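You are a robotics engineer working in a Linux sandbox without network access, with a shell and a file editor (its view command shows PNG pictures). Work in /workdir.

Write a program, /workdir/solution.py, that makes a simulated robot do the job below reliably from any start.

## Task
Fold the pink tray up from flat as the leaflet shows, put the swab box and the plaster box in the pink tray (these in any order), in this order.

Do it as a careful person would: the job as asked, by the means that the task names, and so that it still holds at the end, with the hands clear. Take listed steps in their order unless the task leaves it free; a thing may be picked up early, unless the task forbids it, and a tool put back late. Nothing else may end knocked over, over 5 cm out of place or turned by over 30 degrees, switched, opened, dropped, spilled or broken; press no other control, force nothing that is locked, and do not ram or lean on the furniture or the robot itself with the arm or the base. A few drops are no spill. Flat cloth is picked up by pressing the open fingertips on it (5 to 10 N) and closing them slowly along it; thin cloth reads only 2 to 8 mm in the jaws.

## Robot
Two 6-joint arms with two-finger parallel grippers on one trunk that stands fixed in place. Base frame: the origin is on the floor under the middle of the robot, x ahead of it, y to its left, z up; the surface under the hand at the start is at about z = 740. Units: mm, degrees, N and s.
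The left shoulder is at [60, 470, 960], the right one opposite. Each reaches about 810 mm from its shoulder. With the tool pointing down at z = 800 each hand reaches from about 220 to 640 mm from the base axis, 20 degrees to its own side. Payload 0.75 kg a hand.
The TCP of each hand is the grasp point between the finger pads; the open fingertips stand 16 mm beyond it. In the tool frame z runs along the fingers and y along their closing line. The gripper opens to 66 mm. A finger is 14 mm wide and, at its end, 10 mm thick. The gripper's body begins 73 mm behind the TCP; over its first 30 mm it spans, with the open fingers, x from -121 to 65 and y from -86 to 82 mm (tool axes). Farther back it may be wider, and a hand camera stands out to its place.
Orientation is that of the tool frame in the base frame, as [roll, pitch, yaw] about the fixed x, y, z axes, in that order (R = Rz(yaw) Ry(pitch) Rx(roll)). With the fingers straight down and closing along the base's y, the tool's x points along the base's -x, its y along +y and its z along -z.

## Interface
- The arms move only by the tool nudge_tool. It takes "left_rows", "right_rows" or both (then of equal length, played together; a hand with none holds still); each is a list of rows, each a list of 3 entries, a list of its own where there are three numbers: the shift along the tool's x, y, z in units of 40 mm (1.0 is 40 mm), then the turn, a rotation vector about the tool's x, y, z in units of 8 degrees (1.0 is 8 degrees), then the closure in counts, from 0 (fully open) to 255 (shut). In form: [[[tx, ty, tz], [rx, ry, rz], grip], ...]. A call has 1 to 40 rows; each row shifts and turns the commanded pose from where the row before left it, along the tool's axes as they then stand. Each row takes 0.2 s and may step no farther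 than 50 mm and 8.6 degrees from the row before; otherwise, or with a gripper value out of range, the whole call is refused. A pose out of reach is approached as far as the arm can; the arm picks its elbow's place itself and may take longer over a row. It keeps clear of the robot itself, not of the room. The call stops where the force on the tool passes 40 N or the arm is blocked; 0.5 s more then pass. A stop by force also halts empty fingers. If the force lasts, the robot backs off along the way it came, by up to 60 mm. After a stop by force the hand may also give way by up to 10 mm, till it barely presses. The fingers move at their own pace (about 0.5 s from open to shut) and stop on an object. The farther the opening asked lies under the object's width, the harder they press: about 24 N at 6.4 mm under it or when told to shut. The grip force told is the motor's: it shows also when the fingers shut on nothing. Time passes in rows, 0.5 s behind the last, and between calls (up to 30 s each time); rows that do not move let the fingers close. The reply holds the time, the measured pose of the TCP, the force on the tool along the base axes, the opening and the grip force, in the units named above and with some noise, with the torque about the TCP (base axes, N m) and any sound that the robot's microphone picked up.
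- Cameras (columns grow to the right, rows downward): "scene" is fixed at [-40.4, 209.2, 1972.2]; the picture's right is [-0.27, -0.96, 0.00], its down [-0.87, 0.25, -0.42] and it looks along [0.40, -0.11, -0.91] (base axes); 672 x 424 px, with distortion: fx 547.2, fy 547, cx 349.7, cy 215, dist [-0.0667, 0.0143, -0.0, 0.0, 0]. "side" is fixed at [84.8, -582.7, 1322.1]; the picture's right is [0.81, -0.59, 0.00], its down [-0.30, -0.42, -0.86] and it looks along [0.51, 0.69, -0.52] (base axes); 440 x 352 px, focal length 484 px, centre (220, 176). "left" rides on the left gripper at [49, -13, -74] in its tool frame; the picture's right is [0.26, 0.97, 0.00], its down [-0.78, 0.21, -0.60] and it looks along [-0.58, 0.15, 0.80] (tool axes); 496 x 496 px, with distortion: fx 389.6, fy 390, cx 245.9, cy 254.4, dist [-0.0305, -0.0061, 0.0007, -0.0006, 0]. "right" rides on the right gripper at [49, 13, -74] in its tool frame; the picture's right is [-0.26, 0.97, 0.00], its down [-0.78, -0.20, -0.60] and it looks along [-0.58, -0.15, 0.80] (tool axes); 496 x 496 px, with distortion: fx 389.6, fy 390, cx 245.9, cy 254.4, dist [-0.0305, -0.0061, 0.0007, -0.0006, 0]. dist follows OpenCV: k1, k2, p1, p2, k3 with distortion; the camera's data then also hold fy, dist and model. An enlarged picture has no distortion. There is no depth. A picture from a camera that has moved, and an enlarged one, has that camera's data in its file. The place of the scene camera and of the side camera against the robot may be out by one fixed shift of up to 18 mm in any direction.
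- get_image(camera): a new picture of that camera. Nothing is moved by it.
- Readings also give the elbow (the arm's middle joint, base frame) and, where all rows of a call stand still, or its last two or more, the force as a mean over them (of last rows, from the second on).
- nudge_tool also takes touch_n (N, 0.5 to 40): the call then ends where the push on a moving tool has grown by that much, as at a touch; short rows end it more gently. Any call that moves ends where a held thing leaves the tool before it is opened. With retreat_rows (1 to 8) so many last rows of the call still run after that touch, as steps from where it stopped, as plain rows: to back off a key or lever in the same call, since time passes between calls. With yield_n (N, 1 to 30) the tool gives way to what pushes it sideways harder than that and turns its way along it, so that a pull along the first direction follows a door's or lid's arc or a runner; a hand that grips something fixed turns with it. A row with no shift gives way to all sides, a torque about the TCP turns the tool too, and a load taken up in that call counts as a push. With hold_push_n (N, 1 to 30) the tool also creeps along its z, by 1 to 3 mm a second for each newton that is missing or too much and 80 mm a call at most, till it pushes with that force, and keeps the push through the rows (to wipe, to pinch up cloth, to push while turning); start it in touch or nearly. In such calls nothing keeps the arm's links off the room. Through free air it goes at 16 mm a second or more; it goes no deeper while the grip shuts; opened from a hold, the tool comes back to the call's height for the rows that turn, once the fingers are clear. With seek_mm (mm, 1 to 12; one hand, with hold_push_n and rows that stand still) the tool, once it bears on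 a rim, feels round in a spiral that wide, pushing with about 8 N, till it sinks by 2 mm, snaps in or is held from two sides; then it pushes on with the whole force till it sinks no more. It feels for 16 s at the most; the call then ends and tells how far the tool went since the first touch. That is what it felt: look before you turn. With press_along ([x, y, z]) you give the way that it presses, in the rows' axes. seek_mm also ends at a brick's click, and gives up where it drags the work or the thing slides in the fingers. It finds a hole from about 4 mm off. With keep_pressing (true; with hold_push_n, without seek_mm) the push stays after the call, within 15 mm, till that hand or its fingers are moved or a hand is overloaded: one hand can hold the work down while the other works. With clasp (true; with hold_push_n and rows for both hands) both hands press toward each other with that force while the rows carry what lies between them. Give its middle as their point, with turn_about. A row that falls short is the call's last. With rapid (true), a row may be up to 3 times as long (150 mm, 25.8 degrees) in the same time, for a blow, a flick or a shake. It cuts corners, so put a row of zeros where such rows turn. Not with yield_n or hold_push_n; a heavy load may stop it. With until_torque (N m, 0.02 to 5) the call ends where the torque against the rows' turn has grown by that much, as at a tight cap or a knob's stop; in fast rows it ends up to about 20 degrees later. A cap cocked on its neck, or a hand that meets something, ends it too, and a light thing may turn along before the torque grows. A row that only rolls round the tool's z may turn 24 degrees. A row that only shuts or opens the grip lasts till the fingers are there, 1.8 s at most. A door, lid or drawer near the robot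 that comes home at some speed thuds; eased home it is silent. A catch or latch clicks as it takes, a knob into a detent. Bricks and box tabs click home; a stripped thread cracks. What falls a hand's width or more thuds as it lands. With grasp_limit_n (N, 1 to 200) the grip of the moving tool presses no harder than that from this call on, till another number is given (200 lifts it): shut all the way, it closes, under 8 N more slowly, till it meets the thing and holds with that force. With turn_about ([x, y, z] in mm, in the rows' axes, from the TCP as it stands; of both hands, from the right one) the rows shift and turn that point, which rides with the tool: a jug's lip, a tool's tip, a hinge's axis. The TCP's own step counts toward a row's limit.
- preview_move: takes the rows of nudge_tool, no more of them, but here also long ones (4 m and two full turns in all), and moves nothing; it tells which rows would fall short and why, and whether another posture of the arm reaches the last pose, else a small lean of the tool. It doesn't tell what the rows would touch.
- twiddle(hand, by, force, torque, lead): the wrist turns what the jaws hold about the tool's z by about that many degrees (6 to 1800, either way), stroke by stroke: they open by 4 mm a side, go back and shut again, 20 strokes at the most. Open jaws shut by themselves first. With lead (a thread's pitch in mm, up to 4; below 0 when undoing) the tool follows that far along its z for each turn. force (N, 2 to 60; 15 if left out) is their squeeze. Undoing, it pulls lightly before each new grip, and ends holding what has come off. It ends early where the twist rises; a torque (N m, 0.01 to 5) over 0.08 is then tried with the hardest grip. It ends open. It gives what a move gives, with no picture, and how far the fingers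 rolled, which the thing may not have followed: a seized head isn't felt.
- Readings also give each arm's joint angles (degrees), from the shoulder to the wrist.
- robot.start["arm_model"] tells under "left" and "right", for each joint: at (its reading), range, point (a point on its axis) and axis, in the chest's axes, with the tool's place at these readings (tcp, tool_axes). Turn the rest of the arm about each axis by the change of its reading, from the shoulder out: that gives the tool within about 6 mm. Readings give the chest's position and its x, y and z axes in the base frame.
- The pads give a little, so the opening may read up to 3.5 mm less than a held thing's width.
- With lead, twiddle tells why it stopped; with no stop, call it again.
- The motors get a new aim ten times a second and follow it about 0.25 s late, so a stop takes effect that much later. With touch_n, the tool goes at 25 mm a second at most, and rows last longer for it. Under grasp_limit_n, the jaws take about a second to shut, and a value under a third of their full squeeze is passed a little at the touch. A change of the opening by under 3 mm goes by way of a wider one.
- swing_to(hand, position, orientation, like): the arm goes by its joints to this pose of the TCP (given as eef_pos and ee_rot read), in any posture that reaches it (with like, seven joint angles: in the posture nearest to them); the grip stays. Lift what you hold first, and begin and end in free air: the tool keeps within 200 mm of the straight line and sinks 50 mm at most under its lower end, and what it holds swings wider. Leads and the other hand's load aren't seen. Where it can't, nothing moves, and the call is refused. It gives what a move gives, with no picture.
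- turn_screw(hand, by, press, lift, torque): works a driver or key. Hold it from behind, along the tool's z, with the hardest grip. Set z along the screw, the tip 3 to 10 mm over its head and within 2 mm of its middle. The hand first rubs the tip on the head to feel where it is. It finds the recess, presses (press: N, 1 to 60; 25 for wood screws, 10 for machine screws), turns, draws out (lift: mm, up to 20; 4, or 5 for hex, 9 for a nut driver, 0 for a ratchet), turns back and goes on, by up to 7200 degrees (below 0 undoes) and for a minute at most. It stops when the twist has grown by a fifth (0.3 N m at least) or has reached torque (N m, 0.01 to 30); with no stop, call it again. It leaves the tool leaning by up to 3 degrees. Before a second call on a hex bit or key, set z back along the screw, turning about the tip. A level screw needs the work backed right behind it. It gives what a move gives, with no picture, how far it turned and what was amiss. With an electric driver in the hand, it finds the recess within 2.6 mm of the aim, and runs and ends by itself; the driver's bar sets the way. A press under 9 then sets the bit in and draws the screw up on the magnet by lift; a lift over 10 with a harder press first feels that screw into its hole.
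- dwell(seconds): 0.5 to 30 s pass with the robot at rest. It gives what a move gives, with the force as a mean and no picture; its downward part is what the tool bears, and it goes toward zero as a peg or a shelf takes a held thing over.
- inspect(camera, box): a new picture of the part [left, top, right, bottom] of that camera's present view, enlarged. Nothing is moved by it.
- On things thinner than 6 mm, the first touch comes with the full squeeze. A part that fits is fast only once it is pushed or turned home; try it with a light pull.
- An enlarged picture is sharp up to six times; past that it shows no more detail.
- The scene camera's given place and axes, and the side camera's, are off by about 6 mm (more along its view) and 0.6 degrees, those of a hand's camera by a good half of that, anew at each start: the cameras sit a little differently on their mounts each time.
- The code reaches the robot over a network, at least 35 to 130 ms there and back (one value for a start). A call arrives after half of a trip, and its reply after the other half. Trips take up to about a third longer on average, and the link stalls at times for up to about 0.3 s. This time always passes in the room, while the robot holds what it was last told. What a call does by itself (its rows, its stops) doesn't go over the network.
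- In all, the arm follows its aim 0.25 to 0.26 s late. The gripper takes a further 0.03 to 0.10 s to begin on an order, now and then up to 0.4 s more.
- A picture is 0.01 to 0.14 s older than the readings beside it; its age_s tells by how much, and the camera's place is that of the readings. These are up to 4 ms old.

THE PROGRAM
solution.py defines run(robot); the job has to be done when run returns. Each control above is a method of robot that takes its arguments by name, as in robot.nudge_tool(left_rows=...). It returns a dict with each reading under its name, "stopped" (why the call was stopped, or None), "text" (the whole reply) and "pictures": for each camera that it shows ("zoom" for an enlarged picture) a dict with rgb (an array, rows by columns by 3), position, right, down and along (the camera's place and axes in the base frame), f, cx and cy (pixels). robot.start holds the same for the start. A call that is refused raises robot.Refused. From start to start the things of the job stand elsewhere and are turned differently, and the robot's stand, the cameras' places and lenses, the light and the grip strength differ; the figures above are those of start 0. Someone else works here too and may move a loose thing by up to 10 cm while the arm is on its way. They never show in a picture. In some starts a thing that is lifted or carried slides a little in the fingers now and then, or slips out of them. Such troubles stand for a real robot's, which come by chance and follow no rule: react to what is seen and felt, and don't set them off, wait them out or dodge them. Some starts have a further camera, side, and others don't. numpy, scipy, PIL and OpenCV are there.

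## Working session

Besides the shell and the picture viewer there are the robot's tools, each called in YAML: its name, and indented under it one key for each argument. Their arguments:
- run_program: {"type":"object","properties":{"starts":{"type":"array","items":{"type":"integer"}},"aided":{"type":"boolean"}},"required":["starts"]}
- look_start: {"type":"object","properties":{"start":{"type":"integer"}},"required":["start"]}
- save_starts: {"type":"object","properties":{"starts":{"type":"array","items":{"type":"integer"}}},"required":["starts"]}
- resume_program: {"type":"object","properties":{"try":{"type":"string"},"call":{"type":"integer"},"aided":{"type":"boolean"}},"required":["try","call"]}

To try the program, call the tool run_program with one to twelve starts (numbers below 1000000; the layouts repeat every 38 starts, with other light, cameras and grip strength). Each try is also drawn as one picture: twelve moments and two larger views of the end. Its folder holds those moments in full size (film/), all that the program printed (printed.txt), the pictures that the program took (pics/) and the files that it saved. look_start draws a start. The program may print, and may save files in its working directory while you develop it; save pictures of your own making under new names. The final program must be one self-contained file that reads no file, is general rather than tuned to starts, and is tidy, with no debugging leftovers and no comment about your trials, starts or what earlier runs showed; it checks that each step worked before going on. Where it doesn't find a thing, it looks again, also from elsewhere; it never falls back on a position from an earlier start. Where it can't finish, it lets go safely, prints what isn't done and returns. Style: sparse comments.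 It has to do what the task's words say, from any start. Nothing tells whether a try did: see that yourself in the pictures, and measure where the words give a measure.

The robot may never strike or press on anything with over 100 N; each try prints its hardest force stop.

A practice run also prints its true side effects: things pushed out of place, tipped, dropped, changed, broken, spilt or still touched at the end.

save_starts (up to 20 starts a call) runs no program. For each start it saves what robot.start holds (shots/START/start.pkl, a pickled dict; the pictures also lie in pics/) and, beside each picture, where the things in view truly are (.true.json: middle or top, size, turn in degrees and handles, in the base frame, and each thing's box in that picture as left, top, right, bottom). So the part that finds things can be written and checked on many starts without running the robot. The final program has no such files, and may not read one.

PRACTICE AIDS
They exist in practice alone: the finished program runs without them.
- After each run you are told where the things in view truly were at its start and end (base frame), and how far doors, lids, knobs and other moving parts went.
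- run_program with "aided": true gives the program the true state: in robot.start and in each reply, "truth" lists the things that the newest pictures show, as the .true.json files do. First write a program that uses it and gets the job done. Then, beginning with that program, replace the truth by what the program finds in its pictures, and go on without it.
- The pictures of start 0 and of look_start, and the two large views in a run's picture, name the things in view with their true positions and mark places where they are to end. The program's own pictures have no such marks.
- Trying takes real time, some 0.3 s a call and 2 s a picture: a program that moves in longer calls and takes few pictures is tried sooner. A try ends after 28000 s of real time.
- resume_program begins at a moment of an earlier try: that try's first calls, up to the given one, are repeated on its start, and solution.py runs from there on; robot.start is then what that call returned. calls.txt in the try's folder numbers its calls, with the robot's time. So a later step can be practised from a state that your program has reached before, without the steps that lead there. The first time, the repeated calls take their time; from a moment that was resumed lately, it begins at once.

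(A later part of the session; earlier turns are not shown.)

```bash
cd /workdir; f(){ sed -n "$2" runs/048_start$1/log.txt | sed 's/z0 t0 //; s/  */ /g; s/\[ /[/g; s/\. / /g; s/[LR][BF]E=[-0-9]* //g; s/\[3[0-9][0-9] [-0-9]* [-0-9.]*\] //' | cut -c1-${3:-170}; }; for s in 5 16; do echo $s L; f $s '/roll.*: l tip/,$p' 260| sed 's/RIW.*//' | grep -v -e wide -e free -e parked; done; echo 16R; f 16 '/roll.*: r tip/p;/\(light\|down w\|firm\)/p' | grep ': r' | head -16; grep -i -e click -e sound -e heard runs/048*/log.txt | cut -c1-200
```

```text
5 L
198 roll [55 60.] w65.8: l tip[-142.9 0.4 70.1] err[-1.1 0.4 -2.4] F[-2 -2.1 0.5] | BW=80 FW=82 LIW=10 LOW=57 LWT=52 
199 roll [68 72.] w65.9: l tip[-120.9 1.9 65 ] err[-2.4 1.9 0.8] F[4.6 2.2 -1.6] | BW=80 FW=82 LIW=10 LOW=72 LWT=56 
200 roll [75 88.] w65.9: l tip[-105.7 1.2 53.2] err[-0.1 1.2 -0.4] F[4.6 1.7 -1.6] | BW=81 FW=83 LIW=11 LOW=80 LWT=72 
201 roll [78 103.] w53.1: l tip[-95.2 1.2 46.9] err[-0.4 1.2 1.2] F[4.2 2.1 -3.2] | BW=82 FW=84 LIW=13 LOW=82 LWT=82 
202 roll [78 118.] w38.6: l tip[-86.2 1.2 43.8] err[2.6 1.2 4.2] F[2.6 1.7 -6.8] | BW=85 FW=85 LIW=16 LOW=85 LWT=86 
203 roll [80 133.] w27.5: l tip[-81.5 1.1 37.7] err[3.1 1.1 4.6] F[2.3 1 -6 ] | BW=90 FW=86 LIW=34 LOW=86 LWT=86 
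204 roll [82 146.] w21.0: l tip[-85.4 -1.1 28.7] err[-0.7 -1.1 0.2] F[2.7 2.3 -3.4] | BW=87 FW=86 LIW=52 LOW=89 LWT=100 
206 roll [87 158.] w15.2: l tip[-85.1 0.2 23.4] err[-0.6 0.2 -0.6] F[6.2 3.3 -2.9] | BW=86 FW=86 LIW=60 LOW=89 LWT=100 
207 roll [89 170.] w13.8: l tip[-85.9 0.1 23.1] err[0.6 0.1 1.1] F[3.9 3.9 -3 ] | BW=86 FW=86 LIW=63 LOW=89 LWT=100 
208 roll [90 180.] w13.0: l tip[-86.1 -0.3 23.4] err[2.4 -0.3 2.1] F[3 2.4 -4.1] | BW=85 FW=85 LIW=67 LOW=90 LWT=96 
209 light w13.0: l tip[-86.6 -0.4 23.8] err[1.9 -0.4 2.4] F[3.5 2.5 -2.9] | BW=85 FW=85 LIW=68 LOW=90 LWT=95 
211 down w13.0: l tip[-86.6 -0.5 23.3] err[1.9 -0.5 3.9] F[6 2.8 -13.3] | BW=85 FW=85 LIW=69 LOW=90 LWT=94 
212 down w13.0: l tip[-86.7 -0.3 23.2] err[1.9 -0.3 5.8] F[3.8 2.5 -23.5] | BW=85 FW=85 LIW=72 LOW=91 LWT=91 
213 firm w12.4: l tip[-86.5 -0.8 23.2] err[2 -0.8 5.8] F[4.7 3.3 -21.4] | BW=85 FW=85 LIW=72 LOW=91 LWT=91 
214 down w12.4: l tip[-86.4 -0.7 23.1] err[2.1 -0.7 7.7] F[5.3 2.4 -35 ] | BW=85 FW=85 LIW=72 LOW=91 LWT=91 
215 down w12.4: l tip[-86.4 -0.7 23.1] err[2.1 -0.7 9.7] F[8.5 4 -34.3] | BW=85 FW=85 LIW=73 LOW=91 LWT=91 
217 eased w9.2: l tip[-85.2 -0 29.2] err[1.2 0.7 6 ] F[0.8 0.1 -0.8] z3 t2 | BW=84 FW=84 LIW=92 LOW=89 LWT=79 
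218 open w10.7: l tip[-83 0.2 29.4] err[3.4 0.9 6.2] F[-3 -2.6 -0.8] | BW=84 FW=84 LIW=84 LOW=89 LWT=85 
16 L
211 roll [55 60.] w66.1: l tip[-143.1 0.3 68.4] err[-1.3 0.3 -4.1] F[-3.2 -3.1 0 ] | BW=80 FW=82 LIW=10 LOW=53 LWT=58 
212 roll [68 72.] w66.1: l tip[-118.5 0.8 64.8] err[0 0.8 0.6] F[3.8 2.4 -0.6] | BW=80 FW=82 LIW=9 LOW=73 LWT=57 
213 roll [75 88.] w66.2: l tip[-105 0.6 53.5] err[0.7 0.7 -0 ] F[3 2.7 -2.6] | BW=81 FW=82 LIW=10 LOW=80 LWT=73 
214 roll [78 103.] w52.9: l tip[-94.7 0.6 47.8] err[0.1 0.6 2.2] F[4 2.8 -4.2] | BW=82 FW=83 LIW=12 LOW=83 LWT=81 
215 roll [78 118.] w38.0: l tip[-85.3 0.4 45.1] err[3.4 0.5 5.4] F[1.7 1.6 -5.9] | BW=85 FW=84 LIW=16 LOW=85 LWT=85 
216 roll [80 133.] w26.8: l tip[-80.5 0.5 34.6] err[4.1 0.5 1.4] F[2.4 2.8 -2.6] | BW=86 FW=86 LIW=34 LOW=88 LWT=94 
217 roll [82 146.] w21.7: l tip[-83.8 -0.2 30 ] err[0.9 -0.2 1.6] F[2.5 1.8 -2.6] | BW=86 FW=86 LIW=49 LOW=89 LWT=100 
219 roll [87 158.] w15.2: l tip[-86 -0.5 22.7] err[-1.5 -0.4 -1.3] F[4.3 2.2 -2.2] | BW=86 FW=86 LIW=61 LOW=89 LWT=100 
220 roll [89 170.] w14.2: l tip[-86 0.3 22.5] err[0.5 0.3 0.5] F[3.4 3.1 -3.6] | BW=86 FW=86 LIW=66 LOW=90 LWT=97 
221 roll [90 180.] w13.7: l tip[-85.9 -0.6 23.2] err[2.7 -0.6 1.9] F[3.6 1.5 -4.7] | BW=85 FW=85 LIW=69 LOW=90 LWT=94 
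222 light w13.6: l tip[-85.8 -0.6 23.1] err[2.8 -0.5 1.8] F[3.1 2.2 -4.4] | BW=85 FW=85 LIW=70 LOW=90 LWT=93 
224 down w13.6: l tip[-85.8 -0.4 22.6] err[2.7 -0.4 3.3] F[-1.8 -2.2 -16.9] | BW=85 FW=85 LIW=70 LOW=91 LWT=93 
225 down w13.2: l tip[-86 -0.4 22.6] err[2.6 -0.3 5.3] F[-1.2 -0.2 -23.3] | BW=85 FW=85 LIW=73 LOW=91 LWT=91 
226 firm w13.1: l tip[-86 -0.4 22.6] err[2.6 -0.3 5.2] F[-2.2 -1 -23.6] | BW=85 FW=85 LIW=73 LOW=91 LWT=91 
227 down w12.9: l tip[-86.2 -0.4 22.5] err[2.4 -0.2 7.1] F[-0.3 0.5 -30.8] | BW=85 FW=85 LIW=76 LOW=91 LWT=89 
228 down w13.0: l tip[-86.2 -0.4 22.5] err[2.4 -0.2 9.1] F[3.9 4.4 -31.7] | BW=85 FW=85 LIW=76 LOW=91 LWT=88 
230 eased w6.2: l tip[-86.2 -0.5 27.1] err[-0 -0.1 4.7] F[1.2 1.3 1.3] z2 t1 | BW=84 FW=84 LIW=106 LOW=90 LWT=73 
231 open w10.4: l tip[-85 0 27.4] err[1.2 0.4 4.9] F[-1.9 -1.7 0.7] z1 t1 | BW=84 FW=84 LIW=96 LOW=89 LWT=76 
16R
171 roll [55 60.] w65.8: r tip[143.5 -0.1 69.1] err[1.6 -0.1 -3.3] F[1.6 -3.3 0 ] | BW=74 FW=78 RIW=17 ROW=60 RWT=46
172 roll [68 72.] w65.8: r tip[119.1 1.7 64.2] err[0.6 1.7 -0 ] F[-2.4 1.2 -2 ] | BW=72 FW=78 RIW=17 ROW=79 RWT=46
173 roll [75 88.] w65.9: r tip[104.7 2 55.8] err[-1 2 2.3] F[-2.7 1.6 -3.9] | BW=73 FW=78 RIW=23 ROW=89 RWT=48
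174 roll [78 103.] w53.0: r tip[93 1.7 49.9] err[-1.8 1.7 4.2] F[-3.1 2.4 -6.6] | BW=75 FW=78 RIW=38 ROW=93 RWT=44
175 roll [78 118.] w38.2: r tip[84.3 2.1 47.3] err[-4.4 2.1 7.7] F[-5.9 8.7 -12.3] | BW=77 FW=78 RIW=52 ROW=95 RWT=38
176 roll [80 133.] w26.6: r tip[79 2.2 47.1] err[-5.6 2.2 14 ] F[-4.9 7.1 -17.8] | BW=77 FW=78 RIW=60 ROW=95 RWT=34
177 roll [82 146.] w25.0: r tip[79.4 2.5 46.6] err[-5.3 2.5 18.1] F[-6.9 9.1 -20.2] | BW=78 FW=78 RIW=76 ROW=94 RWT=23
179 roll [87 158.] w21.5: r tip[79.9 4.4 45 ] err[-4.7 4.4 20.9] F[-9.2 8 -22.6] | BW=79 FW=80 RIW=105 ROW=92 RWT=5
180 roll [89 170.] w11.4: r tip[85.7 3.6 29.6] err[-0.8 3.6 7.6] F[-3.1 1.3 -10.2] | BW=82 FW=82 RIW=122 ROW=90 RWT=43
181 roll [90 180.] w7.1: r tip[87.2 2.5 24.7] err[-1.3 2.5 3.3] F[-2.4 1.3 -6.2] | BW=83 FW=83 RIW=126 ROW=90 RWT=51
182 light w5.1: r tip[87.3 2.4 24.2] err[-1.2 2.4 2.8] F[-0.8 0.4 -7.9] z1 t1 | BW=83 FW=83 RIW=126 ROW=90 RWT=54
184 down w5.2: r tip[87.4 2.5 24.1] err[-1.1 2.4 4.7] F[-1.8 2 -17.8] | BW=83 FW=83 RIW=125 ROW=90 RWT=54
185 down w5.2: r tip[87.3 2.7 23.9] err[-1.2 2.7 6.6] F[-1.7 0.7 -27.2] z1 t0 | BW=83 FW=83 RIW=124 ROW=90 RWT=55
186 firm w5.4: r tip[87.1 2.8 23.5] err[-1.4 2.7 6.1] F[-1.4 0.3 -21.7] z1 t0 | BW=83 FW=83 RIW=124 ROW=90 RWT=55
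187 down w5.6: r tip[87.1 2.9 22.6] err[-1.4 2.8 7.2] F[-1.9 1 -24.3] z1 t0 | BW=83 FW=83 RIW=124 ROW=90 RWT=56
188 down w5.8: r tip[87.3 2.8 20.3] err[-1.2 2.7 6.9] F[-0.2 -0.2 -25 ] z1 t0 | BW=83 FW=83 RIW=124 ROW=90 RWT=56
```

```bash
cd /workdir
f(){ sed -n "$2" runs/048_start$1/log.txt | grep -v -e holder -e held -e stale | sed 's/z0 t0 //; s/  */ /g; s/\[ /[/g; s/\. / /g; s/[LR][BF]E=[-0-9]* //g; s/[BF]W=[0-9]* //g' | cut -c1-${3:-170}; }; f 5 '/^14[3-9] /,/roll .78 103/p'; echo; f 16 '/^14[8-9] down/,/roll .55/p'; echo; f 22 '/^14[8-9] down/,/roll .78 103/p'
```

```text
145 down: r tip[202.2 1.1 1.1] err[1.4 1.1 1.1] F[-4.9 8.8 -7.5] [395 -59 -85.5] | RFE=89
146 preload: r tip[201.7 1.4 1.1] err[5.9 1.3 1.1] F[-14 11.1 -14.1] [395 -59 -85.5] | RFE=89
147 lifting 24: r tip[193.9 1.4 26.5] err[3 1.4 -1.8] F[-6.3 -0.5 0.2] [395 -59 -85.5] | RIW=17 RWT=16
148 lifting 66: r tip[163.5 0.1 64.7] err[2.2 0.1 -2.5] F[-2.4 -0.1 2.1] [395 -59 -85.5] | RIW=38 ROW=21 RWT=18
149 lift 70: r tip[158.6 0 67.8] err[1.2 0 -1.8] F[-2.6 1 1.8] [395 -59 -85.5] | RIW=40 ROW=23 RWT=19
150 free: r tip[184.9 -0.1 81.9] err[-0.2 -0.2 -3.1] F[0.4 1.1 1.6] [395 -59 -85.5] | RIW=16 ROW=5 RWT=5
152 parked: [394 -58 -85.5] | RIW=16 ROW=5 RWT=5
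155 under: r tip[185.7 2 8.2] err[2.4 2 -2 ] F[-3.4 3.8 -1.3] [395 -59 -85.4] | RIW=22 ROW=1 RWT=8
156 raising: r tip[174.2 0.7 44 ] err[0.7 0.7 -1.2] F[-1.9 2.6 2.2] [395 -59 -85.3] | RIW=35 ROW=20 RWT=16
157 raised: r tip[176.3 1.1 62 ] err[3.1 1.1 -1.1] F[-3.4 3.3 -0.3] [395 -59 -85.3] | RIW=42 ROW=32 RWT=21
158 roll [55 60.] w65.9: r tip[143.4 0.4 71.5] err[1.5 0.4 -1 ] F[1 -1.3 0.2] [395 -59 -85.2] | RIW=40 ROW=61 RWT=20
159 roll [68 72.] w66.0: r tip[118.3 0.9 64.4] err[-0.2 0.9 0.1] F[-2.9 2.7 -2.3] [395 -59 -85.2] | RIW=43 ROW=79 RWT=21
160 roll [75 88.] w66.0: r tip[103.5 0.8 52.4] err[-2.2 0.8 -1.2] F[-2.2 2.2 -2.3] [395 -59 -85.3] | RIW=58 ROW=88 RWT=24
161 roll [78 103.] w52.3: r tip[92.6 1 46.5] err[-2.2 1 0.8] F[-2.1 3.1 -4 ] [395 -59 -85.2] | RIW=72 ROW=92 RWT=23
162 roll [78 118.] w39.2: r tip[83 0.9 45.3] err[-5.7 0.9 5.7] F[-1 5.4 -8.6] [395 -59 -85.2] | RIW=85 ROW=92 RWT=15
163 roll [80 133.] w28.3: r tip[77.2 1.1 44.7] err[-7.5 1.1 11.6] F[-0.7 5.2 -15.2] [395 -59 -85.2] | RIW=91 ROW=93 RWT=11
164 roll [82 146.] w26.7: r tip[77.7 1.4 43.9] err[-7.1 1.4 15.4] F[-5.2 9.2 -20.4] [395 -59 -85.2] | RIW=99 ROW=92 RWT=6
166 roll [87 158.] w17.4: r tip[85.1 0.2 27.3] err[0.6 0.1 3.3] F[-4.9 5.6 -7.8] [393 -59 -84.3] | RIW=123 ROW=90 RWT=29
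167 roll [89 170.] w11.7: r tip[87.1 0.3 21.6] err[0 0 0.] F[0.7 -0.9 0.5] [394 -59 -84.9] | RIW=126 ROW=90 RWT=41
168 roll [90 180.] w5.6: r tip[89.9 0.1 21.1] err[1.3 0.1 -0.2] F[-1.9 3 0.1] [394 -58 -85.1] | RIW=126 ROW=90 RWT=53
169 light w5.8: r tip[89.2 0 22.1] err[0.6 0 0.8] F[-2.4 2.7 0.2] [394 -58 -85.1] z1 t0 | RIW=125 ROW=90 RWT=54
171 down w6.3: r tip[89.5 -0.1 18.1] err[0.9 -0.2 -1.2] F[1.1 -2 -7.2] [394 -58 -85.5] | RIW=124 ROW=90 RWT=55
172 down w6.1: r tip[91.3 -3.2 10.1] err[2.7 -3.2 -7.2] F[1.6 -1.7 -9 ] [393 -60 -85.5] | RIW=125 ROW=90 RWT=55
173 firm w5.9: r tip[91.5 -3.4 9.6] err[2.9 -3.5 -7.7] F[0.3 -2.4 -12.2] [393 -60 -85.5] | RIW=124 ROW=90 RWT=55
174 down w5.9: r tip[91.5 -3.5 9.5] err[2.9 -3.5 -5.8] F[0.5 -1.9 -17.7] [393 -60 -85.5] | RIW=124 ROW=90 RWT=55
175 down w5.9: r tip[91.4 -3.3 9.3] err[2.8 -3.3 -4 ] F[-0.1 1.9 -23.3] [393 -60 -85.5] | RIW=124 ROW=90 RWT=56
177 eased w5.9: r tip[91.2 -3.3 9.4] err[-0.1 -0 0 ] F[0.5 -2.4 -9.5] [393 -60 -85.5] | RIW=124 ROW=90 RWT=56
178 open w10.4: r tip[91.8 -3.9 7.5] err[0.4 -0.7 -1.8] F[2.3 -1.8 -0.9] [393 -63 -85.5] | RIW=124 ROW=90 RWT=50
179 wide w65.4: r tip[84.9 -4 7.9] err[1.5 -0.8 -1.4] F[-3.7 4.2 -0.3] [392 -53 -85.2] | RIW=74 ROW=52 RWT=30
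180 free: r tip[84.2 -5.3 83.7] err[0.8 -2 -1.3] F[-1.2 0.5 2.3] [392 -52 -84.8] | RIW=74 ROW=52 RWT=30
182 parked: [392 -52 -84.8] | RIW=74 ROW=52 RWT=30
185 down: l tip[-203.2 0.4 1.3] err[-2.4 0.4 1.3] F[10.3 7.7 -12 ] [394 -51 -84.8] | RIW=74 ROW=52 RWT=30
186 preload: l tip[-201.1 0.6 1.4] err[-5.4 0.6 1.5] F[14.1 6.2 -12.8] [394 -51 -84.8] | RIW=74 ROW=52 RWT=30
187 lifting 24: l tip[-195.9 0.1 18.6] err[-5.1 0.2 -9.8] F[4.6 -2 2.3] [394 -51 -84.8] | LIW=6 LOW=4 LWT=7 RIW=74 ROW=52 RWT=30
188 lifting 66: l tip[-164.5 -0.1 62.1] err[-3.2 -0.1 -5 ] F[5.5 1.4 -0.9] [394 -51 -84.9] | LIW=15 LOW=18 LWT=40 RIW=74 ROW=52 RWT=30
189 lift 70: l tip[-161.5 -0.1 65.1] err[-4.1 -0.1 -4.6] F[4.8 1.8 -0.1] [394 -51 -84.9] | LIW=14 LOW=20 LWT=40 RIW=74 ROW=52 RWT=30
190 free: l tip[-187.5 -0.2 79.8] err[-2.4 -0.2 -5.2] F[-0.4 1.2 1.3] [394 -51 -84.8] | LOW=4 LWT=17 RIW=74 ROW=52 RWT=30
192 parked: [393 -51 -84.9] | RIW=74 ROW=52 RWT=30
195 under: l tip[-187.4 0.6 4 ] err[-2.4 0.6 -2.6] F[9.7 4.3 -6.1] [393 -52 -84.7] | LIW=2 LOW=1 LWT=20 RIW=85 ROW=57 RWT=28
196 raising: l tip[-178.8 -0.2 40.9] err[-3.8 -0.2 -3 ] F[4.1 1.5 -0.1] [393 -52 -84.7] | LIW=9 LOW=16 LWT=36 RIW=85 ROW=57 RWT=28
197 raised: l tip[-175.7 -0.6 61.3] err[-2.5 -0.6 -1.9] F[4.3 2.2 -0.4] [393 -52 -84.5] z1 t1 | LIW=12 LOW=26 LWT=54 RIW=86 ROW=57 RWT=28
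198 roll [55 60.] w65.8: l tip[-142.9 0.4 70.1] err[-1.1 0.4 -2.4] F[-2 -2.1 0.5] [393 -53 -84.6] | LIW=10 LOW=57 LWT=52 RIW=86 ROW=56 RWT=28
199 roll [68 72.] w65.9: l tip[-120.9 1.9 65 ] err[-2.4 1.9 0.8] F[4.6 2.2 -1.6] [393 -53 -84.6] | LIW=10 LOW=72 LWT=56 RIW=87 ROW=56 RWT=28
200 roll [75 88.] w65.9: l tip[-105.7 1.2 53.2] err[-0.1 1.2 -0.4] F[4.6 1.7 -1.6] [393 -53 -84.6] | LIW=11 LOW=80 LWT=72 RIW=88 ROW=56 RWT=28
201 roll [78 103.] w53.1: l tip[-95.2 1.2 46.9] err[-0.4 1.2 1.2] F[4.2 2.1 -3.2] [393 -53 -84.6] | LIW=13 LOW=82 LWT=82 RIW=88 ROW=56 RWT=28
202 roll [78 118.] w38.6: l tip[-86.2 1.2 43.8] err[2.6 1.2 4.2] F[2.6 1.7 -6.8] [393 -53 -84.6] | LIW=16 LOW=85 LWT=86 RIW=89 ROW=56 RWT=28
203 roll [80 133.] w27.5: l tip[-81.5 1.1 37.7] err[3.1 1.1 4.6] F[2.3 1 -6 ] [393 -53 -84.6] | LIW=34 LOW=86 LWT=86 RIW=89 ROW=56 RWT=30
204 roll [82 146.] w21.0: l tip[-85.4 -1.1 28.7] err[-0.7 -1.1 0.2] F[2.7 2.3 -3.4] [393 -53 -84.6] | LIW=52 LOW=89 LWT=100 RIW=89 ROW=56 RWT=30
206 roll [87 158.] w15.2: l tip[-85.1 0.2 23.4] err[-0.6 0.2 -0.6] F[6.2 3.3 -2.9] [393 -51 -85.2] | LIW=60 LOW=89 LWT=100 RIW=73 ROW=50 RWT=31
207 roll [89 170.] w13.8: l tip[-85.9 0.1 23.1] err[0.6 0.1 1.1] F[3.9 3.9 -3 ] [393 -51 -85.2] | LIW=63 LOW=89 LWT=100 RIW=73 ROW=50 RWT=31
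208 roll [90 180.] w13.0: l tip[-86.1 -0.3 23.4] err[2.4 -0.3 2.1] F[3 2.4 -4.1] [392 -50 -84.9] | LIW=67 LOW=90 LWT=96 RIW=73 ROW=50 RWT=31
209 light w13.0: l tip[-86.6 -0.4 23.8] err[1.9 -0.4 2.4] F[3.5 2.5 -2.9] [392 -49 -84.9] | LIW=68 LOW=90 LWT=95 RIW=73 ROW=50 RWT=31
211 down w13.0: l tip[-86.6 -0.5 23.3] err[1.9 -0.5 3.9] F[6 2.8 -13.3] [392 -49 -84.9] | LIW=69 LOW=90 LWT=94 RIW=73 ROW=50 RWT=31
212 down w13.0: l tip[-86.7 -0.3 23.2] err[1.9 -0.3 5.8] F[3.8 2.5 -23.5] [392 -49 -84.9] | LIW=72 LOW=91 LWT=91 RIW=73 ROW=50 RWT=31
213 firm w12.4: l tip[-86.5 -0.8 23.2] err[2 -0.8 5.8] F[4.7 3.3 -21.4] [392 -49 -84.9] | LIW=72 LOW=91 LWT=91 RIW=73 ROW=50 RWT=31
214 down w12.4: l tip[-86.4 -0.7 23.1] err[2.1 -0.7 7.7] F[5.3 2.4 -35 ] [392 -49 -84.9] | LIW=72 LOW=91 LWT=91 RIW=73 ROW=50 RWT=31
215 down w12.4: l tip[-86.4 -0.7 23.1] err[2.1 -0.7 9.7] F[8.5 4 -34.3] [392 -49 -84.9] | LIW=73 LOW=91 LWT=91 RIW=73 ROW=50 RWT=31
217 eased w9.2: l tip[-85.2 -0 29.2] err[1.2 0.7 6 ] F[0.8 0.1 -0.8] [393 -53 -85.2] z3 t2 | LIW=92 LOW=89 LWT=79 RIW=73 ROW=50 RWT=31
218 open w10.7: l tip[-83 0.2 29.4] err[3.4 0.9 6.2] F[-3 -2.6 -0.8] [393 -55 -85.4] | LIW=84 LOW=89 LWT=85 RIW=73 ROW=50 RWT=31
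219 wide w65.7: l tip[-81.2 -0.5 17.4] err[-2.8 0.3 -5.8] F[5.8 3.7 -0.7] [393 -56 -85.4] | LIW=45 LOW=55 LWT=58 RIW=73 ROW=50 RWT=31
220 free: l tip[-80.9 -3.8 75.9] err[-2.5 -3 -9.2] F[0.2 -0.5 2.6] [393 -57 -85.1] | LIW=45 LOW=52 LWT=58 RIW=73 ROW=50 RWT=31
222 parked: [393 -57 -85.] | RIW=73 ROW=50 RWT=31

149 down: r tip[202 1.5 1.6] err[1.2 1.5 1.6] F[-7.3 11.2 -11.9] [393 -22 -87.4] | RFE=89
150 preload: r tip[201.8 1.6 1.8] err[6 1.6 1.8] F[-16.4 8 -12.4] [393 -22 -87.4] | RFE=89
151 lifting 24: r tip[194.1 1.1 27.3] err[3.3 1 -1 ] F[-5.7 -0.9 0.2] [393 -22 -87.4] | RIW=17 RWT=16
152 lifting 66: r tip[161.1 -1.9 64.4] err[-0.2 -1.9 -2.7] F[-0.8 0.4 0.6] [393 -22 -87.4] | RIW=4 RWT=8
153 lift 70: r tip[157.5 -1.7 68.4] err[0.1 -1.8 -1.2] F[-1.2 1.4 1.8] [393 -22 -87.4] | RIW=4 RWT=8
154 free: r tip[185.3 -1.1 82.4] err[0.2 -1.1 -2.7] F[-0.7 0.3 2.3] [393 -22 -87.3] | RIW=4 RWT=8
156 parked: [392 -21 -87.5] | RIW=4 RWT=8
159 down: r tip[200.6 -1.2 1.4] err[0.9 -1.3 1.4] F[-9.9 13 -14.8] [393 -24 -87.3] | RIW=4 RWT=8
160 preload: r tip[200.4 -1.2 1.5] err[5.7 -1.2 1.5] F[-15.8 10.5 -14.9] [393 -24 -87.3] | RIW=4 RWT=8
161 lifting 24: r tip[187.7 -0.8 25.7] err[2.1 -0.9 -1.3] F[-3.3 -1 1 ] [393 -24 -87.3] | RIW=18 RWT=27
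162 lift 58: r tip[161 -1.2 53.4] err[1.7 -1.2 -2.2] F[-2.2 1.2 0.8] [393 -24 -87.3] | RIW=21 ROW=16 RWT=43
163 free: r tip[188.2 -1.6 81.9] err[1.7 -1.6 -3.1] F[-0.3 0.2 2.3] [393 -24 -87.3] | RIW=7 RWT=18
165 parked: [394 -24 -87.4] | RIW=7 RWT=18
168 under: r tip[187.3 2.2 5.2] err[4 2.2 -2 ] F[-4.9 3.7 -2.1] [395 -27 -87.4] | RIW=9 RWT=20
169 raising: r tip[176.1 -0.7 41 ] err[2 -0.8 -3.1] F[-1.7 -0 3.8] [395 -27 -87.3] | RIW=17 ROW=16 RWT=37
170 raised: r tip[176.5 -0.8 61.6] err[3.3 -0.8 -1.6] F[-3.6 3.2 -0.2] [395 -27 -87.5] | RIW=18 ROW=32 RWT=46
171 roll [55 60.] w65.8: r tip[143.5 -0.1 69.1] err[1.6 -0.1 -3.3] F[1.6 -3.3 0 ] [395 -27 -87.4] | RIW=17 ROW=60 RWT=46

149 down: r tip[201.3 1.2 1.4] err[0.6 1.2 1.4] F[-8.3 8.3 -12.7] [388 -1 -90.] | RFE=88
150 preload: r tip[200 1.3 1.4] err[4.2 1.3 1.4] F[-13.6 5.2 -10.2] [388 -1 -90.] | RFE=88
151 lifting 24: r tip[194.7 0.9 25.2] err[3.8 0.9 -3.1] F[-4.4 -0.4 2 ] [388 -1 -90.] | RIW=10 ROW=4 RWT=11
152 lifting 66: r tip[164.5 0.6 65.2] err[3.2 0.6 -1.9] F[-3.9 2 0.6] [388 -1 -90.2] | RIW=15 ROW=20 RWT=36
153 lift 70: r tip[160.5 0.5 67.8] err[3.1 0.5 -1.8] F[-4.7 2.7 -0.7] [388 -1 -90.1] | RIW=15 ROW=22 RWT=38
154 free: r tip[187.6 -1.1 81.3] err[2.5 -1 -3.7] F[-0.8 0.5 2.1] [388 -1 -90.1] | ROW=5 RWT=16
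156 parked: [386 1 -90.2] | RWT=16
159 under: r tip[189.8 -1.7 4.1] err[4.6 -1.7 -2.5] F[-7.8 5.3 -4.3] [387 -1 -90.2] | RIW=3 RWT=21
160 raising: r tip[176.9 -1 42.2] err[1.9 -1 -1.8] F[-1.9 -0 2.7] [387 -1 -90.2] | RIW=11 ROW=18 RWT=40
161 raised: r tip[175.3 -0.7 61.3] err[2.2 -0.7 -1.8] F[-4.2 4.3 -0.5] [387 -1 -90.2] | RIW=10 ROW=31 RWT=54
162 roll [55 60.] w65.4: r tip[143.6 0.8 69.8] err[1.7 0.8 -2.7] F[2.6 -2.2 0.6] [387 -1 -90.3] | RIW=9 ROW=60 RWT=52
163 roll [68 72.] w65.9: r tip[119.7 1.3 64.2] err[1.2 1.3 -0 ] F[-3.7 3 -1.6] [387 -1 -90.3] | RIW=9 ROW=77 RWT=55
164 roll [75 88.] w66.0: r tip[103.7 1.3 55 ] err[-1.9 1.3 1.5] F[-3.2 3.1 -4.5] [387 -1 -90.3] | RIW=15 ROW=89 RWT=57
165 roll [78 103.] w52.5: r tip[93 1.1 49.7] err[-1.8 1.1 4.1] F[-4.1 2.7 -6 ] [387 -1 -90.2] | RIW=25 ROW=92 RWT=56
166 roll [78 118.] w38.5: r tip[84.4 1.3 47.3] err[-4.4 1.3 7.7] F[-7.3 5.9 -11.1] [387 -1 -90.2] | RIW=39 ROW=94 RWT=50
167 roll [80 133.] w26.8: r tip[78.3 1.8 46.9] err[-6.3 1.8 13.7] F[-8.7 7.7 -17.1] [387 -1 -90.2] | RIW=49 ROW=94 RWT=45
168 roll [82 146.] w24.4: r tip[79.4 2 45.8] err[-5.3 2 17.4] F[-5.3 5.7 -17.3] [387 -1 -90.2] | RIW=78 ROW=93 RWT=24
170 roll [87 158.] w17.4: r tip[85.1 0.1 25.9] err[0.5 0.1 1.9] F[-5 2.9 -6.3] [387 0 -90.] | RIW=109 ROW=89 RWT=46
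171 roll [89 170.] w12.0: r tip[86.8 -0.3 23 ] err[0.3 -0.3 1 ] F[-5 3.2 -4.3] [387 1 -90.5] | RIW=115 ROW=90 RWT=53
172 roll [90 180.] w7.0: r tip[89.3 -0.6 20.6] err[0 0 0.] F[0.4 -0.6 -0.5] [387 1 -90.5] | RIW=123 ROW=90 RWT=55
173 light w5.3: r tip[89.2 -0.6 20.6] err[-0.1 0 0 ] F[0.8 -0.7 -0.2] [387 1 -90.5] | RIW=124 ROW=90 RWT=56
175 down w5.3: r tip[89 -0.1 20.5] err[-0.2 0.5 1.9] F[-1.8 -0.1 -18.5] [387 2 -90.5] | RIW=124 ROW=90 RWT=56
176 down w6.2: r tip[91.3 -2.4 8.4] err[2.1 -1.8 -8.2] F[2.8 -2.9 -6.6] [386 -1 -90.5] | RIW=124 ROW=90 RWT=56
177 firm w5.8: r tip[91.3 -2.3 7.9] err[2.1 -1.7 -8.7] F[3 -2.8 -14.4] [386 -1 -90.5] | RIW=124 ROW=90 RWT=56
178 down w5.8: r tip[91 -2.1 7.4] err[1.9 -1.5 -7.1] F[0.3 0.1 -15.9] [386 -1 -90.5] | RIW=124 ROW=90 RWT=56
179 down w6.1: r tip[91.2 -2.5 6.4] err[2.1 -1.9 -6.1] F[0.4 -1.7 -16.1] [386 -1 -90.5] | RIW=124 ROW=90 RWT=56
181 eased w5.8: r tip[90.4 -1.6 5.4] err[-0.8 0.8 -1 ] F[-0.9 1.1 -13.9] [386 0 -90.] | RIW=123 ROW=90 RWT=56
182 open w10.0: r tip[90.5 -1.5 4.7] err[-0.7 1 -1.7] F[0.3 -0.8 -1.3] [386 -2 -90.2] z1 t0 | RIW=125 ROW=90 RWT=50
183 wide w65.6: r tip[84.9 -4.7 4.1] err[1.7 -2.3 -2.3] F[-4.2 3.6 -1.5] [385 4 -90.4] | RIW=74 ROW=55 RWT=30
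184 free: r tip[84.8 -5.5 81.2] err[1.7 -3 -3.8] F[-0.9 0.1 1.7] [385 5 -90.4] | RIW=74 ROW=53 RWT=30
186 parked: [385 5 -90.2] | RIW=74 RWT=30
189 down: l tip[-202.5 -2.6 1.2] err[-1.7 -2.6 1.2] F[8.8 8.9 -11.6] [386 8 -90.4] | RIW=74 ROW=52 RWT=30
190 preload: l tip[-199.3 -1.4 1.1] err[-3.5 -1.4 1.1] F[14 9.2 -12.7] [386 8 -90.4] | RIW=74 ROW=52 RWT=30
191 lifting 24: l tip[-195.7 -1.8 21.7] err[-4.9 -1.7 -6.6] F[4.9 -1.6 1.3] [386 8 -90.4] | LIW=10 LOW=3 LWT=10 RIW=74 ROW=52 RWT=30
192 lifting 66: l tip[-164.4 -2.1 61.3] err[-3.2 -2.1 -5.8] F[3.4 1.8 1.5] [386 8 -90.4] | LIW=15 LOW=15 LWT=44 RIW=74 ROW=52 RWT=30
193 lift 70: l tip[-160.2 -2.4 64.5] err[-2.7 -2.4 -5.1] F[3.7 2.6 1 ] [386 8 -90.4] | LIW=15 LOW=18 LWT=45 RIW=74 ROW=52 RWT=30
194 free: l tip[-188.4 -1.7 78.3] err[-3.3 -1.7 -6.7] F[0.8 0.3 2.1] [386 8 -90.4] | LIW=2 LOW=2 LWT=20 RIW=74 ROW=52 RWT=30
196 parked: [384 5 -90.4] | LIW=2 LWT=20 RIW=74 RWT=30
199 under: l tip[-186.5 0 5.5] err[-2.6 -0 -2 ] F[5.7 3.8 -2.7] [384 5 -90.2] | LIW=4 LWT=23 RIW=85 ROW=55 RWT=27
200 raising: l tip[-176.1 -1.7 39.3] err[-1.9 -1.7 -5 ] F[2.1 1.5 2.4] [384 5 -90.2] z1 t0 | LIW=12 LOW=14 LWT=40 RIW=86 ROW=55 RWT=27
201 raised: l tip[-175.6 -1.2 60.8] err[-2.5 -1.2 -2.3] F[4 3 -0.7] [384 4 -90.2] z1 t1 | LIW=13 LOW=26 LWT=52 RIW=86 ROW=56 RWT=27
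202 roll [55 60.] w65.7: l tip[-145 -0.1 67.6] err[-3.2 -0 -4.9] F[-3.6 -2.1 -0.4] [384 4 -90.3] | LIW=12 LOW=56 LWT=51 RIW=87 ROW=54 RWT=27
203 roll [68 72.] w65.8: l tip[-118.1 1.4 64.7] err[0.4 1.5 0.5] F[3 1.6 -1.6] [384 4 -90.3] | LIW=11 LOW=78 LWT=48 RIW=87 ROW=54 RWT=27
204 roll [75 88.] w65.8: l tip[-104.8 1.4 54.3] err[0.8 1.4 0.7] F[2.7 1.9 -2.2] [384 4 -90.3] | LIW=13 LOW=85 LWT=63 RIW=88 ROW=54 RWT=27
205 roll [78 103.] w52.1: l tip[-94.2 1.4 47 ] err[0.6 1.4 1.3] F[3.3 2.1 -3.5] [384 4 -90.3] | LIW=14 LOW=87 LWT=77 RIW=89 ROW=54 RWT=27
206 roll [78 118.] w39.0: l tip[-84.5 1.5 43.7] err[4.2 1.5 4 ] F[1.5 3.2 -6.8] [384 4 -90.3] | LIW=19 LOW=91 LWT=80 RIW=90 ROW=53 RWT=27
207 roll [80 133.] w27.1: l tip[-82.6 0.1 34 ] err[2 0.1 0.9] F[1.2 1.9 -3.5] [384 4 -90.3] | LIW=33 LOW=88 LWT=96 RIW=91 ROW=53 RWT=27
208 roll [82 146.] w21.5: l tip[-83.5 -2 29.5] err[1.2 -2 1.1] F[1.6 3.2 -3.7] [384 4 -90.3] | LIW=45 LOW=89 LWT=100 RIW=91 ROW=53 RWT=28
210 roll [87 158.] w15.6: l tip[-85.3 -1.9 22.9] err[-0.8 -1.9 -1.2] F[3.9 2.7 -2.1] [383 6 -90.8] | LIW=61 LOW=89 LWT=99 RIW=74 ROW=50 RWT=30
211 roll [89 170.] w13.6: l tip[-85.5 -1.6 22.5] err[0.9 -1.5 0.5] F[3.7 2.5 -3.2] [383 6 -90.8] | LIW=64 LOW=89 LWT=99 RIW=74 ROW=50 RWT=30
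212 roll [90 180.] w13.2: l tip[-85.4 -0.9 23.1] err[3.1 -0.9 1.8] F[2.7 2.9 -3 ] [383 6 -91.] | LIW=68 LOW=90 LWT=95 RIW=74 ROW=50 RWT=30
213 light w10.2: l tip[-86.9 -0.8 23 ] err[1.6 -0.8 1.6] F[3.2 3.1 -8.4] [383 6 -91.] | LIW=91 LOW=91 LWT=78 RIW=74 ROW=50 RWT=30
215 down w6.0: l tip[-88 -0.5 22.1] err[0.5 -0.5 2.8] F[2.3 2.2 -12 ] [384 5 -90.7] | LIW=98 LOW=90 LWT=83 RIW=73 ROW=50
216 down w6.6: l tip[-89.1 -1.9 13.8] err[-0.6 -1.9 -3.5] F[-4 -2 -9.7] [384 5 -90.4] | LIW=92 LOW=90 LWT=88 RIW=73 ROW=49
217 firm w6.1: l tip[-89.2 -2 13.4] err[-0.8 -1.9 -3.9] F[-2.4 -1.9 -13.3] [384 6 -90.4] | LIW=92 LOW=90 LWT=88 RIW=73 ROW=49
218 down w6.1: l tip[-89.1 -2 13.3] err[-0.7 -1.9 -2 ] F[-1.2 -0.3 -17.7] [383 6 -90.5] | LIW=92 LOW=90 LWT=88 RIW=73 ROW=49
219 down w6.2: l tip[-88.9 -2 12.4] err[-0.5 -1.9 -1 ] F[-0.7 -2.3 -19.2] [383 6 -90.5] | LIW=92 LOW=90 LWT=88 RIW=73 ROW=49
221 eased w6.1: l tip[-88.9 -2 12 ] err[-0 0 -0.4] F[-1.6 -1.8 -7.7] [383 6 -90.5] | LIW=92 LOW=90 LWT=89 RIW=73 ROW=49
222 open w9.9: l tip[-89 -2.6 11.8] err[-0.1 -0.6 -0.6] F[-0.2 0.2 -1.3] [383 6 -90.5] | LIW=92 LOW=90 LWT=88 RIW=73 ROW=49
223 wide w65.7: l tip[-82.4 -2.5 12 ] err[-1.6 -0.5 -0.4] F[4.8 3.2 -0.9] [383 6 -90.5] | LIW=92 LOW=90 LWT=88 RIW=73 ROW=49 RWT=30
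224 free: l tip[-82.5 -3.8 80.6] err[-1.7 -1.8 -4.4] F[0.5 -0.1 2.7] [383 6 -90.5] | LIW=92 LOW=90 LWT=88 RIW=73 ROW=49
226 parked: [383 6 -90.5] | LOW=90 LWT=88 RIW=73 RWT=30
```

```bash
cd /workdir; python - <<'E'
import re,glob,numpy as np
np.set_printoptions(precision=1,suppress=True)
num=lambda s:np.array([float(x) for x in s.split()])
for d in sorted(glob.glob('runs/04[68]*')):
    last=None; print(d); o=[]
    for l in open(d+'/log.txt'):
        m=re.search(r'\[([-\d. ]+)\] z',l)
        if not m: continue
        p=num(m[1])
        if 'parked' in l: last=p; first=True
        elif last is not None and first and (' held' in l or ' down:' in l):
            first=False
            if ' held' not in l: continue
            e=num(re.search(r'err\[([^\]]*)',l)[1]); t=num(re.search(r'tip\[([^\]]*)',l)[1]); F=num(re.search(r'F\[([^\]]*)',l)[1]); dd=p-last
            o.append(f"{l.split()[2]} at{(t-e)[:2].round()} err{e} F{F} tray du {-dd[1]:.0f} dv {dd[0]:.0f} {dd[2]:.1f}")
    print('\n'.join(re.sub(' +',' ',x) for x in o))
E
```

```text
runs/046_start0
l at[-2. 18.] err[1.4 0.6 1.3] F[ 0.6 0.5 -19.6] tray du 2 dv 2 0.0
l at[-32. 35.] err[-0.2 0.9 1.7] F[ -2.4 -2.3 -19.5] tray du 3 dv 1 0.1
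l at[-11. 6.] err[-0.5 3.5 1.3] F[ -7.1 -4.3 -19. ] tray du 2 dv 1 0.0
l at[-32. -35.] err[-0.7 1.7 1.4] F[ -2.4 -0.8 -19.3] tray du 3 dv 2 0.0
l at[11. 0.] err[0.5 4.4 1.6] F[ -3. -1.8 -18. ] tray du 3 dv 2 0.0
l at[-34. 0.] err[-0.3 2.1 1.6] F[ -4.2 -1.9 -20.9] tray du 5 dv 2 0.1
r at[-11. 0.] err[-0.8 0.9 2.2] F[ 2.3 -1.7 -14.5] tray du -0 dv 0 0.0
r at[34. 0.] err[-1.4 1.7 1.8] F[ 4.9 -4.4 -16.9] tray du -2 dv 1 0.0
runs/048_start16
l at[-2. 18.] err[0.9 0.3 1.2] F[ -0.2 1.1 -19.4] tray du 2 dv 2 0.1
l at[-2. 18.] err[1.1 0.7 1. ] F[ -2.7 -1. -20.6] tray du 3 dv 1 0.3
l at[-32. 35.] err[-0.2 1.3 1.5] F[ -0. 1.3 -18.3] tray du 3 dv 1 0.1
l at[-11. 6.] err[0.1 2.7 1.1] F[ -3.9 -0.7 -18.4] tray du 3 dv 2 0.1
l at[-32. -35.] err[-0.4 2.5 1.1] F[ -2.9 -1.2 -18.7] tray du 3 dv 2 0.1
l at[11. -0.] err[2.1 2.5 2. ] F[ -4.1 -1.9 -17.6] tray du 4 dv 3 0.0
l at[11. -0.] err[0.9 2.8 1.9] F[ -4. -2.1 -18.6] tray du 4 dv 2 0.2
l at[-34. -0.] err[0.9 1.2 1.5] F[ 1.9 4.3 -19.7] tray du 3 dv 1 0.0
r at[-11. 0.] err[-1.3 0.9 1.2] F[ 0.9 0.7 -17.4] tray du -3 dv 1 0.1
r at[34. 0.] err[-4.1 0.7 5.1] F[ 3.8 -1.1 -19.6] tray du -0 dv 0 0.2
runs/048_start22
l at[-2. 18.] err[1.7 0.9 0.6] F[ -4.5 -4.4 -18.8] tray du 2 dv 1 0.0
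l at[-2. 18.] err[0.4 4.6 0.7] F[ -4.1 -4.5 -18.1] tray du 2 dv 1 0.0
l at[-32. 35.] err[-1.3 1.9 1.3] F[ 2.3 1.4 -17.8] tray du 1 dv 1 0.1
l at[-11. 6.] err[-0.2 3. 1. ] F[ -4.6 -3.3 -18.6] tray du 3 dv 3 0.3
l at[-32. -35.] err[0.1 2.4 1.1] F[ -0.8 -0.4 -18. ] tray du 2 dv 1 0.2
l at[11. 0.] err[ 1. -0.1 1.4] F[ -2. -1.5 -19.2] tray du 2 dv 0 0.0
l at[-34. 0.] err[ 2.6 -0.1 1.2] F[ -3.5 -2.6 -18.2] tray du 2 dv 1 0.0
r at[-11. 0.] err[-0.5 1. 1.2] F[ 0.1 0.4 -14.8] tray du -3 dv 1 -0.2
r at[34. 0.] err[-3.6 -0. 5.9] F[ 2.7 0. -19. ] tray du -0 dv 0 0.2
runs/048_start5
l at[-2. 18.] err[2.4 2. 0.1] F[ -2.3 -1.5 -18.8] tray du 2 dv 1 0.3
l at[-32. 35.] err[2.1 3.4 0.9] F[ -7. -4.5 -15.4] tray du 4 dv 3 0.0
l at[-11. 6.] err[0.9 2.8 0.8] F[ -9.6 -4.9 -19.2] tray du 2 dv 1 0.2
l at[-11. 6.] err[0.7 3.1 0.8] F[ -5.8 -1.8 -18.1] tray du 3 dv 2 0.0
l at[-32. -35.] err[-0.6 1.5 1.3] F[ -1.5 0.6 -21.2] tray du 3 dv 2 0.1
l at[11. 0.] err[ 2.4 -0.4 0.9] F[ -0.4 1.3 -15.4] tray du 4 dv 2 0.0
l at[-34. 0.] err[1.2 0. 1. ] F[ -2.2 -1.8 -17. ] tray du 1 dv 1 0.1
r at[-11. 0.] err[-0.8 -1.2 1. ] F[ 0.4 0.6 -19.8] tray du -1 dv 2 0.0
r at[34. 0.] err[-4.4 0.8 4.8] F[ 3.5 -0.7 -19.8] tray du 1 dv 0 0.1
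```

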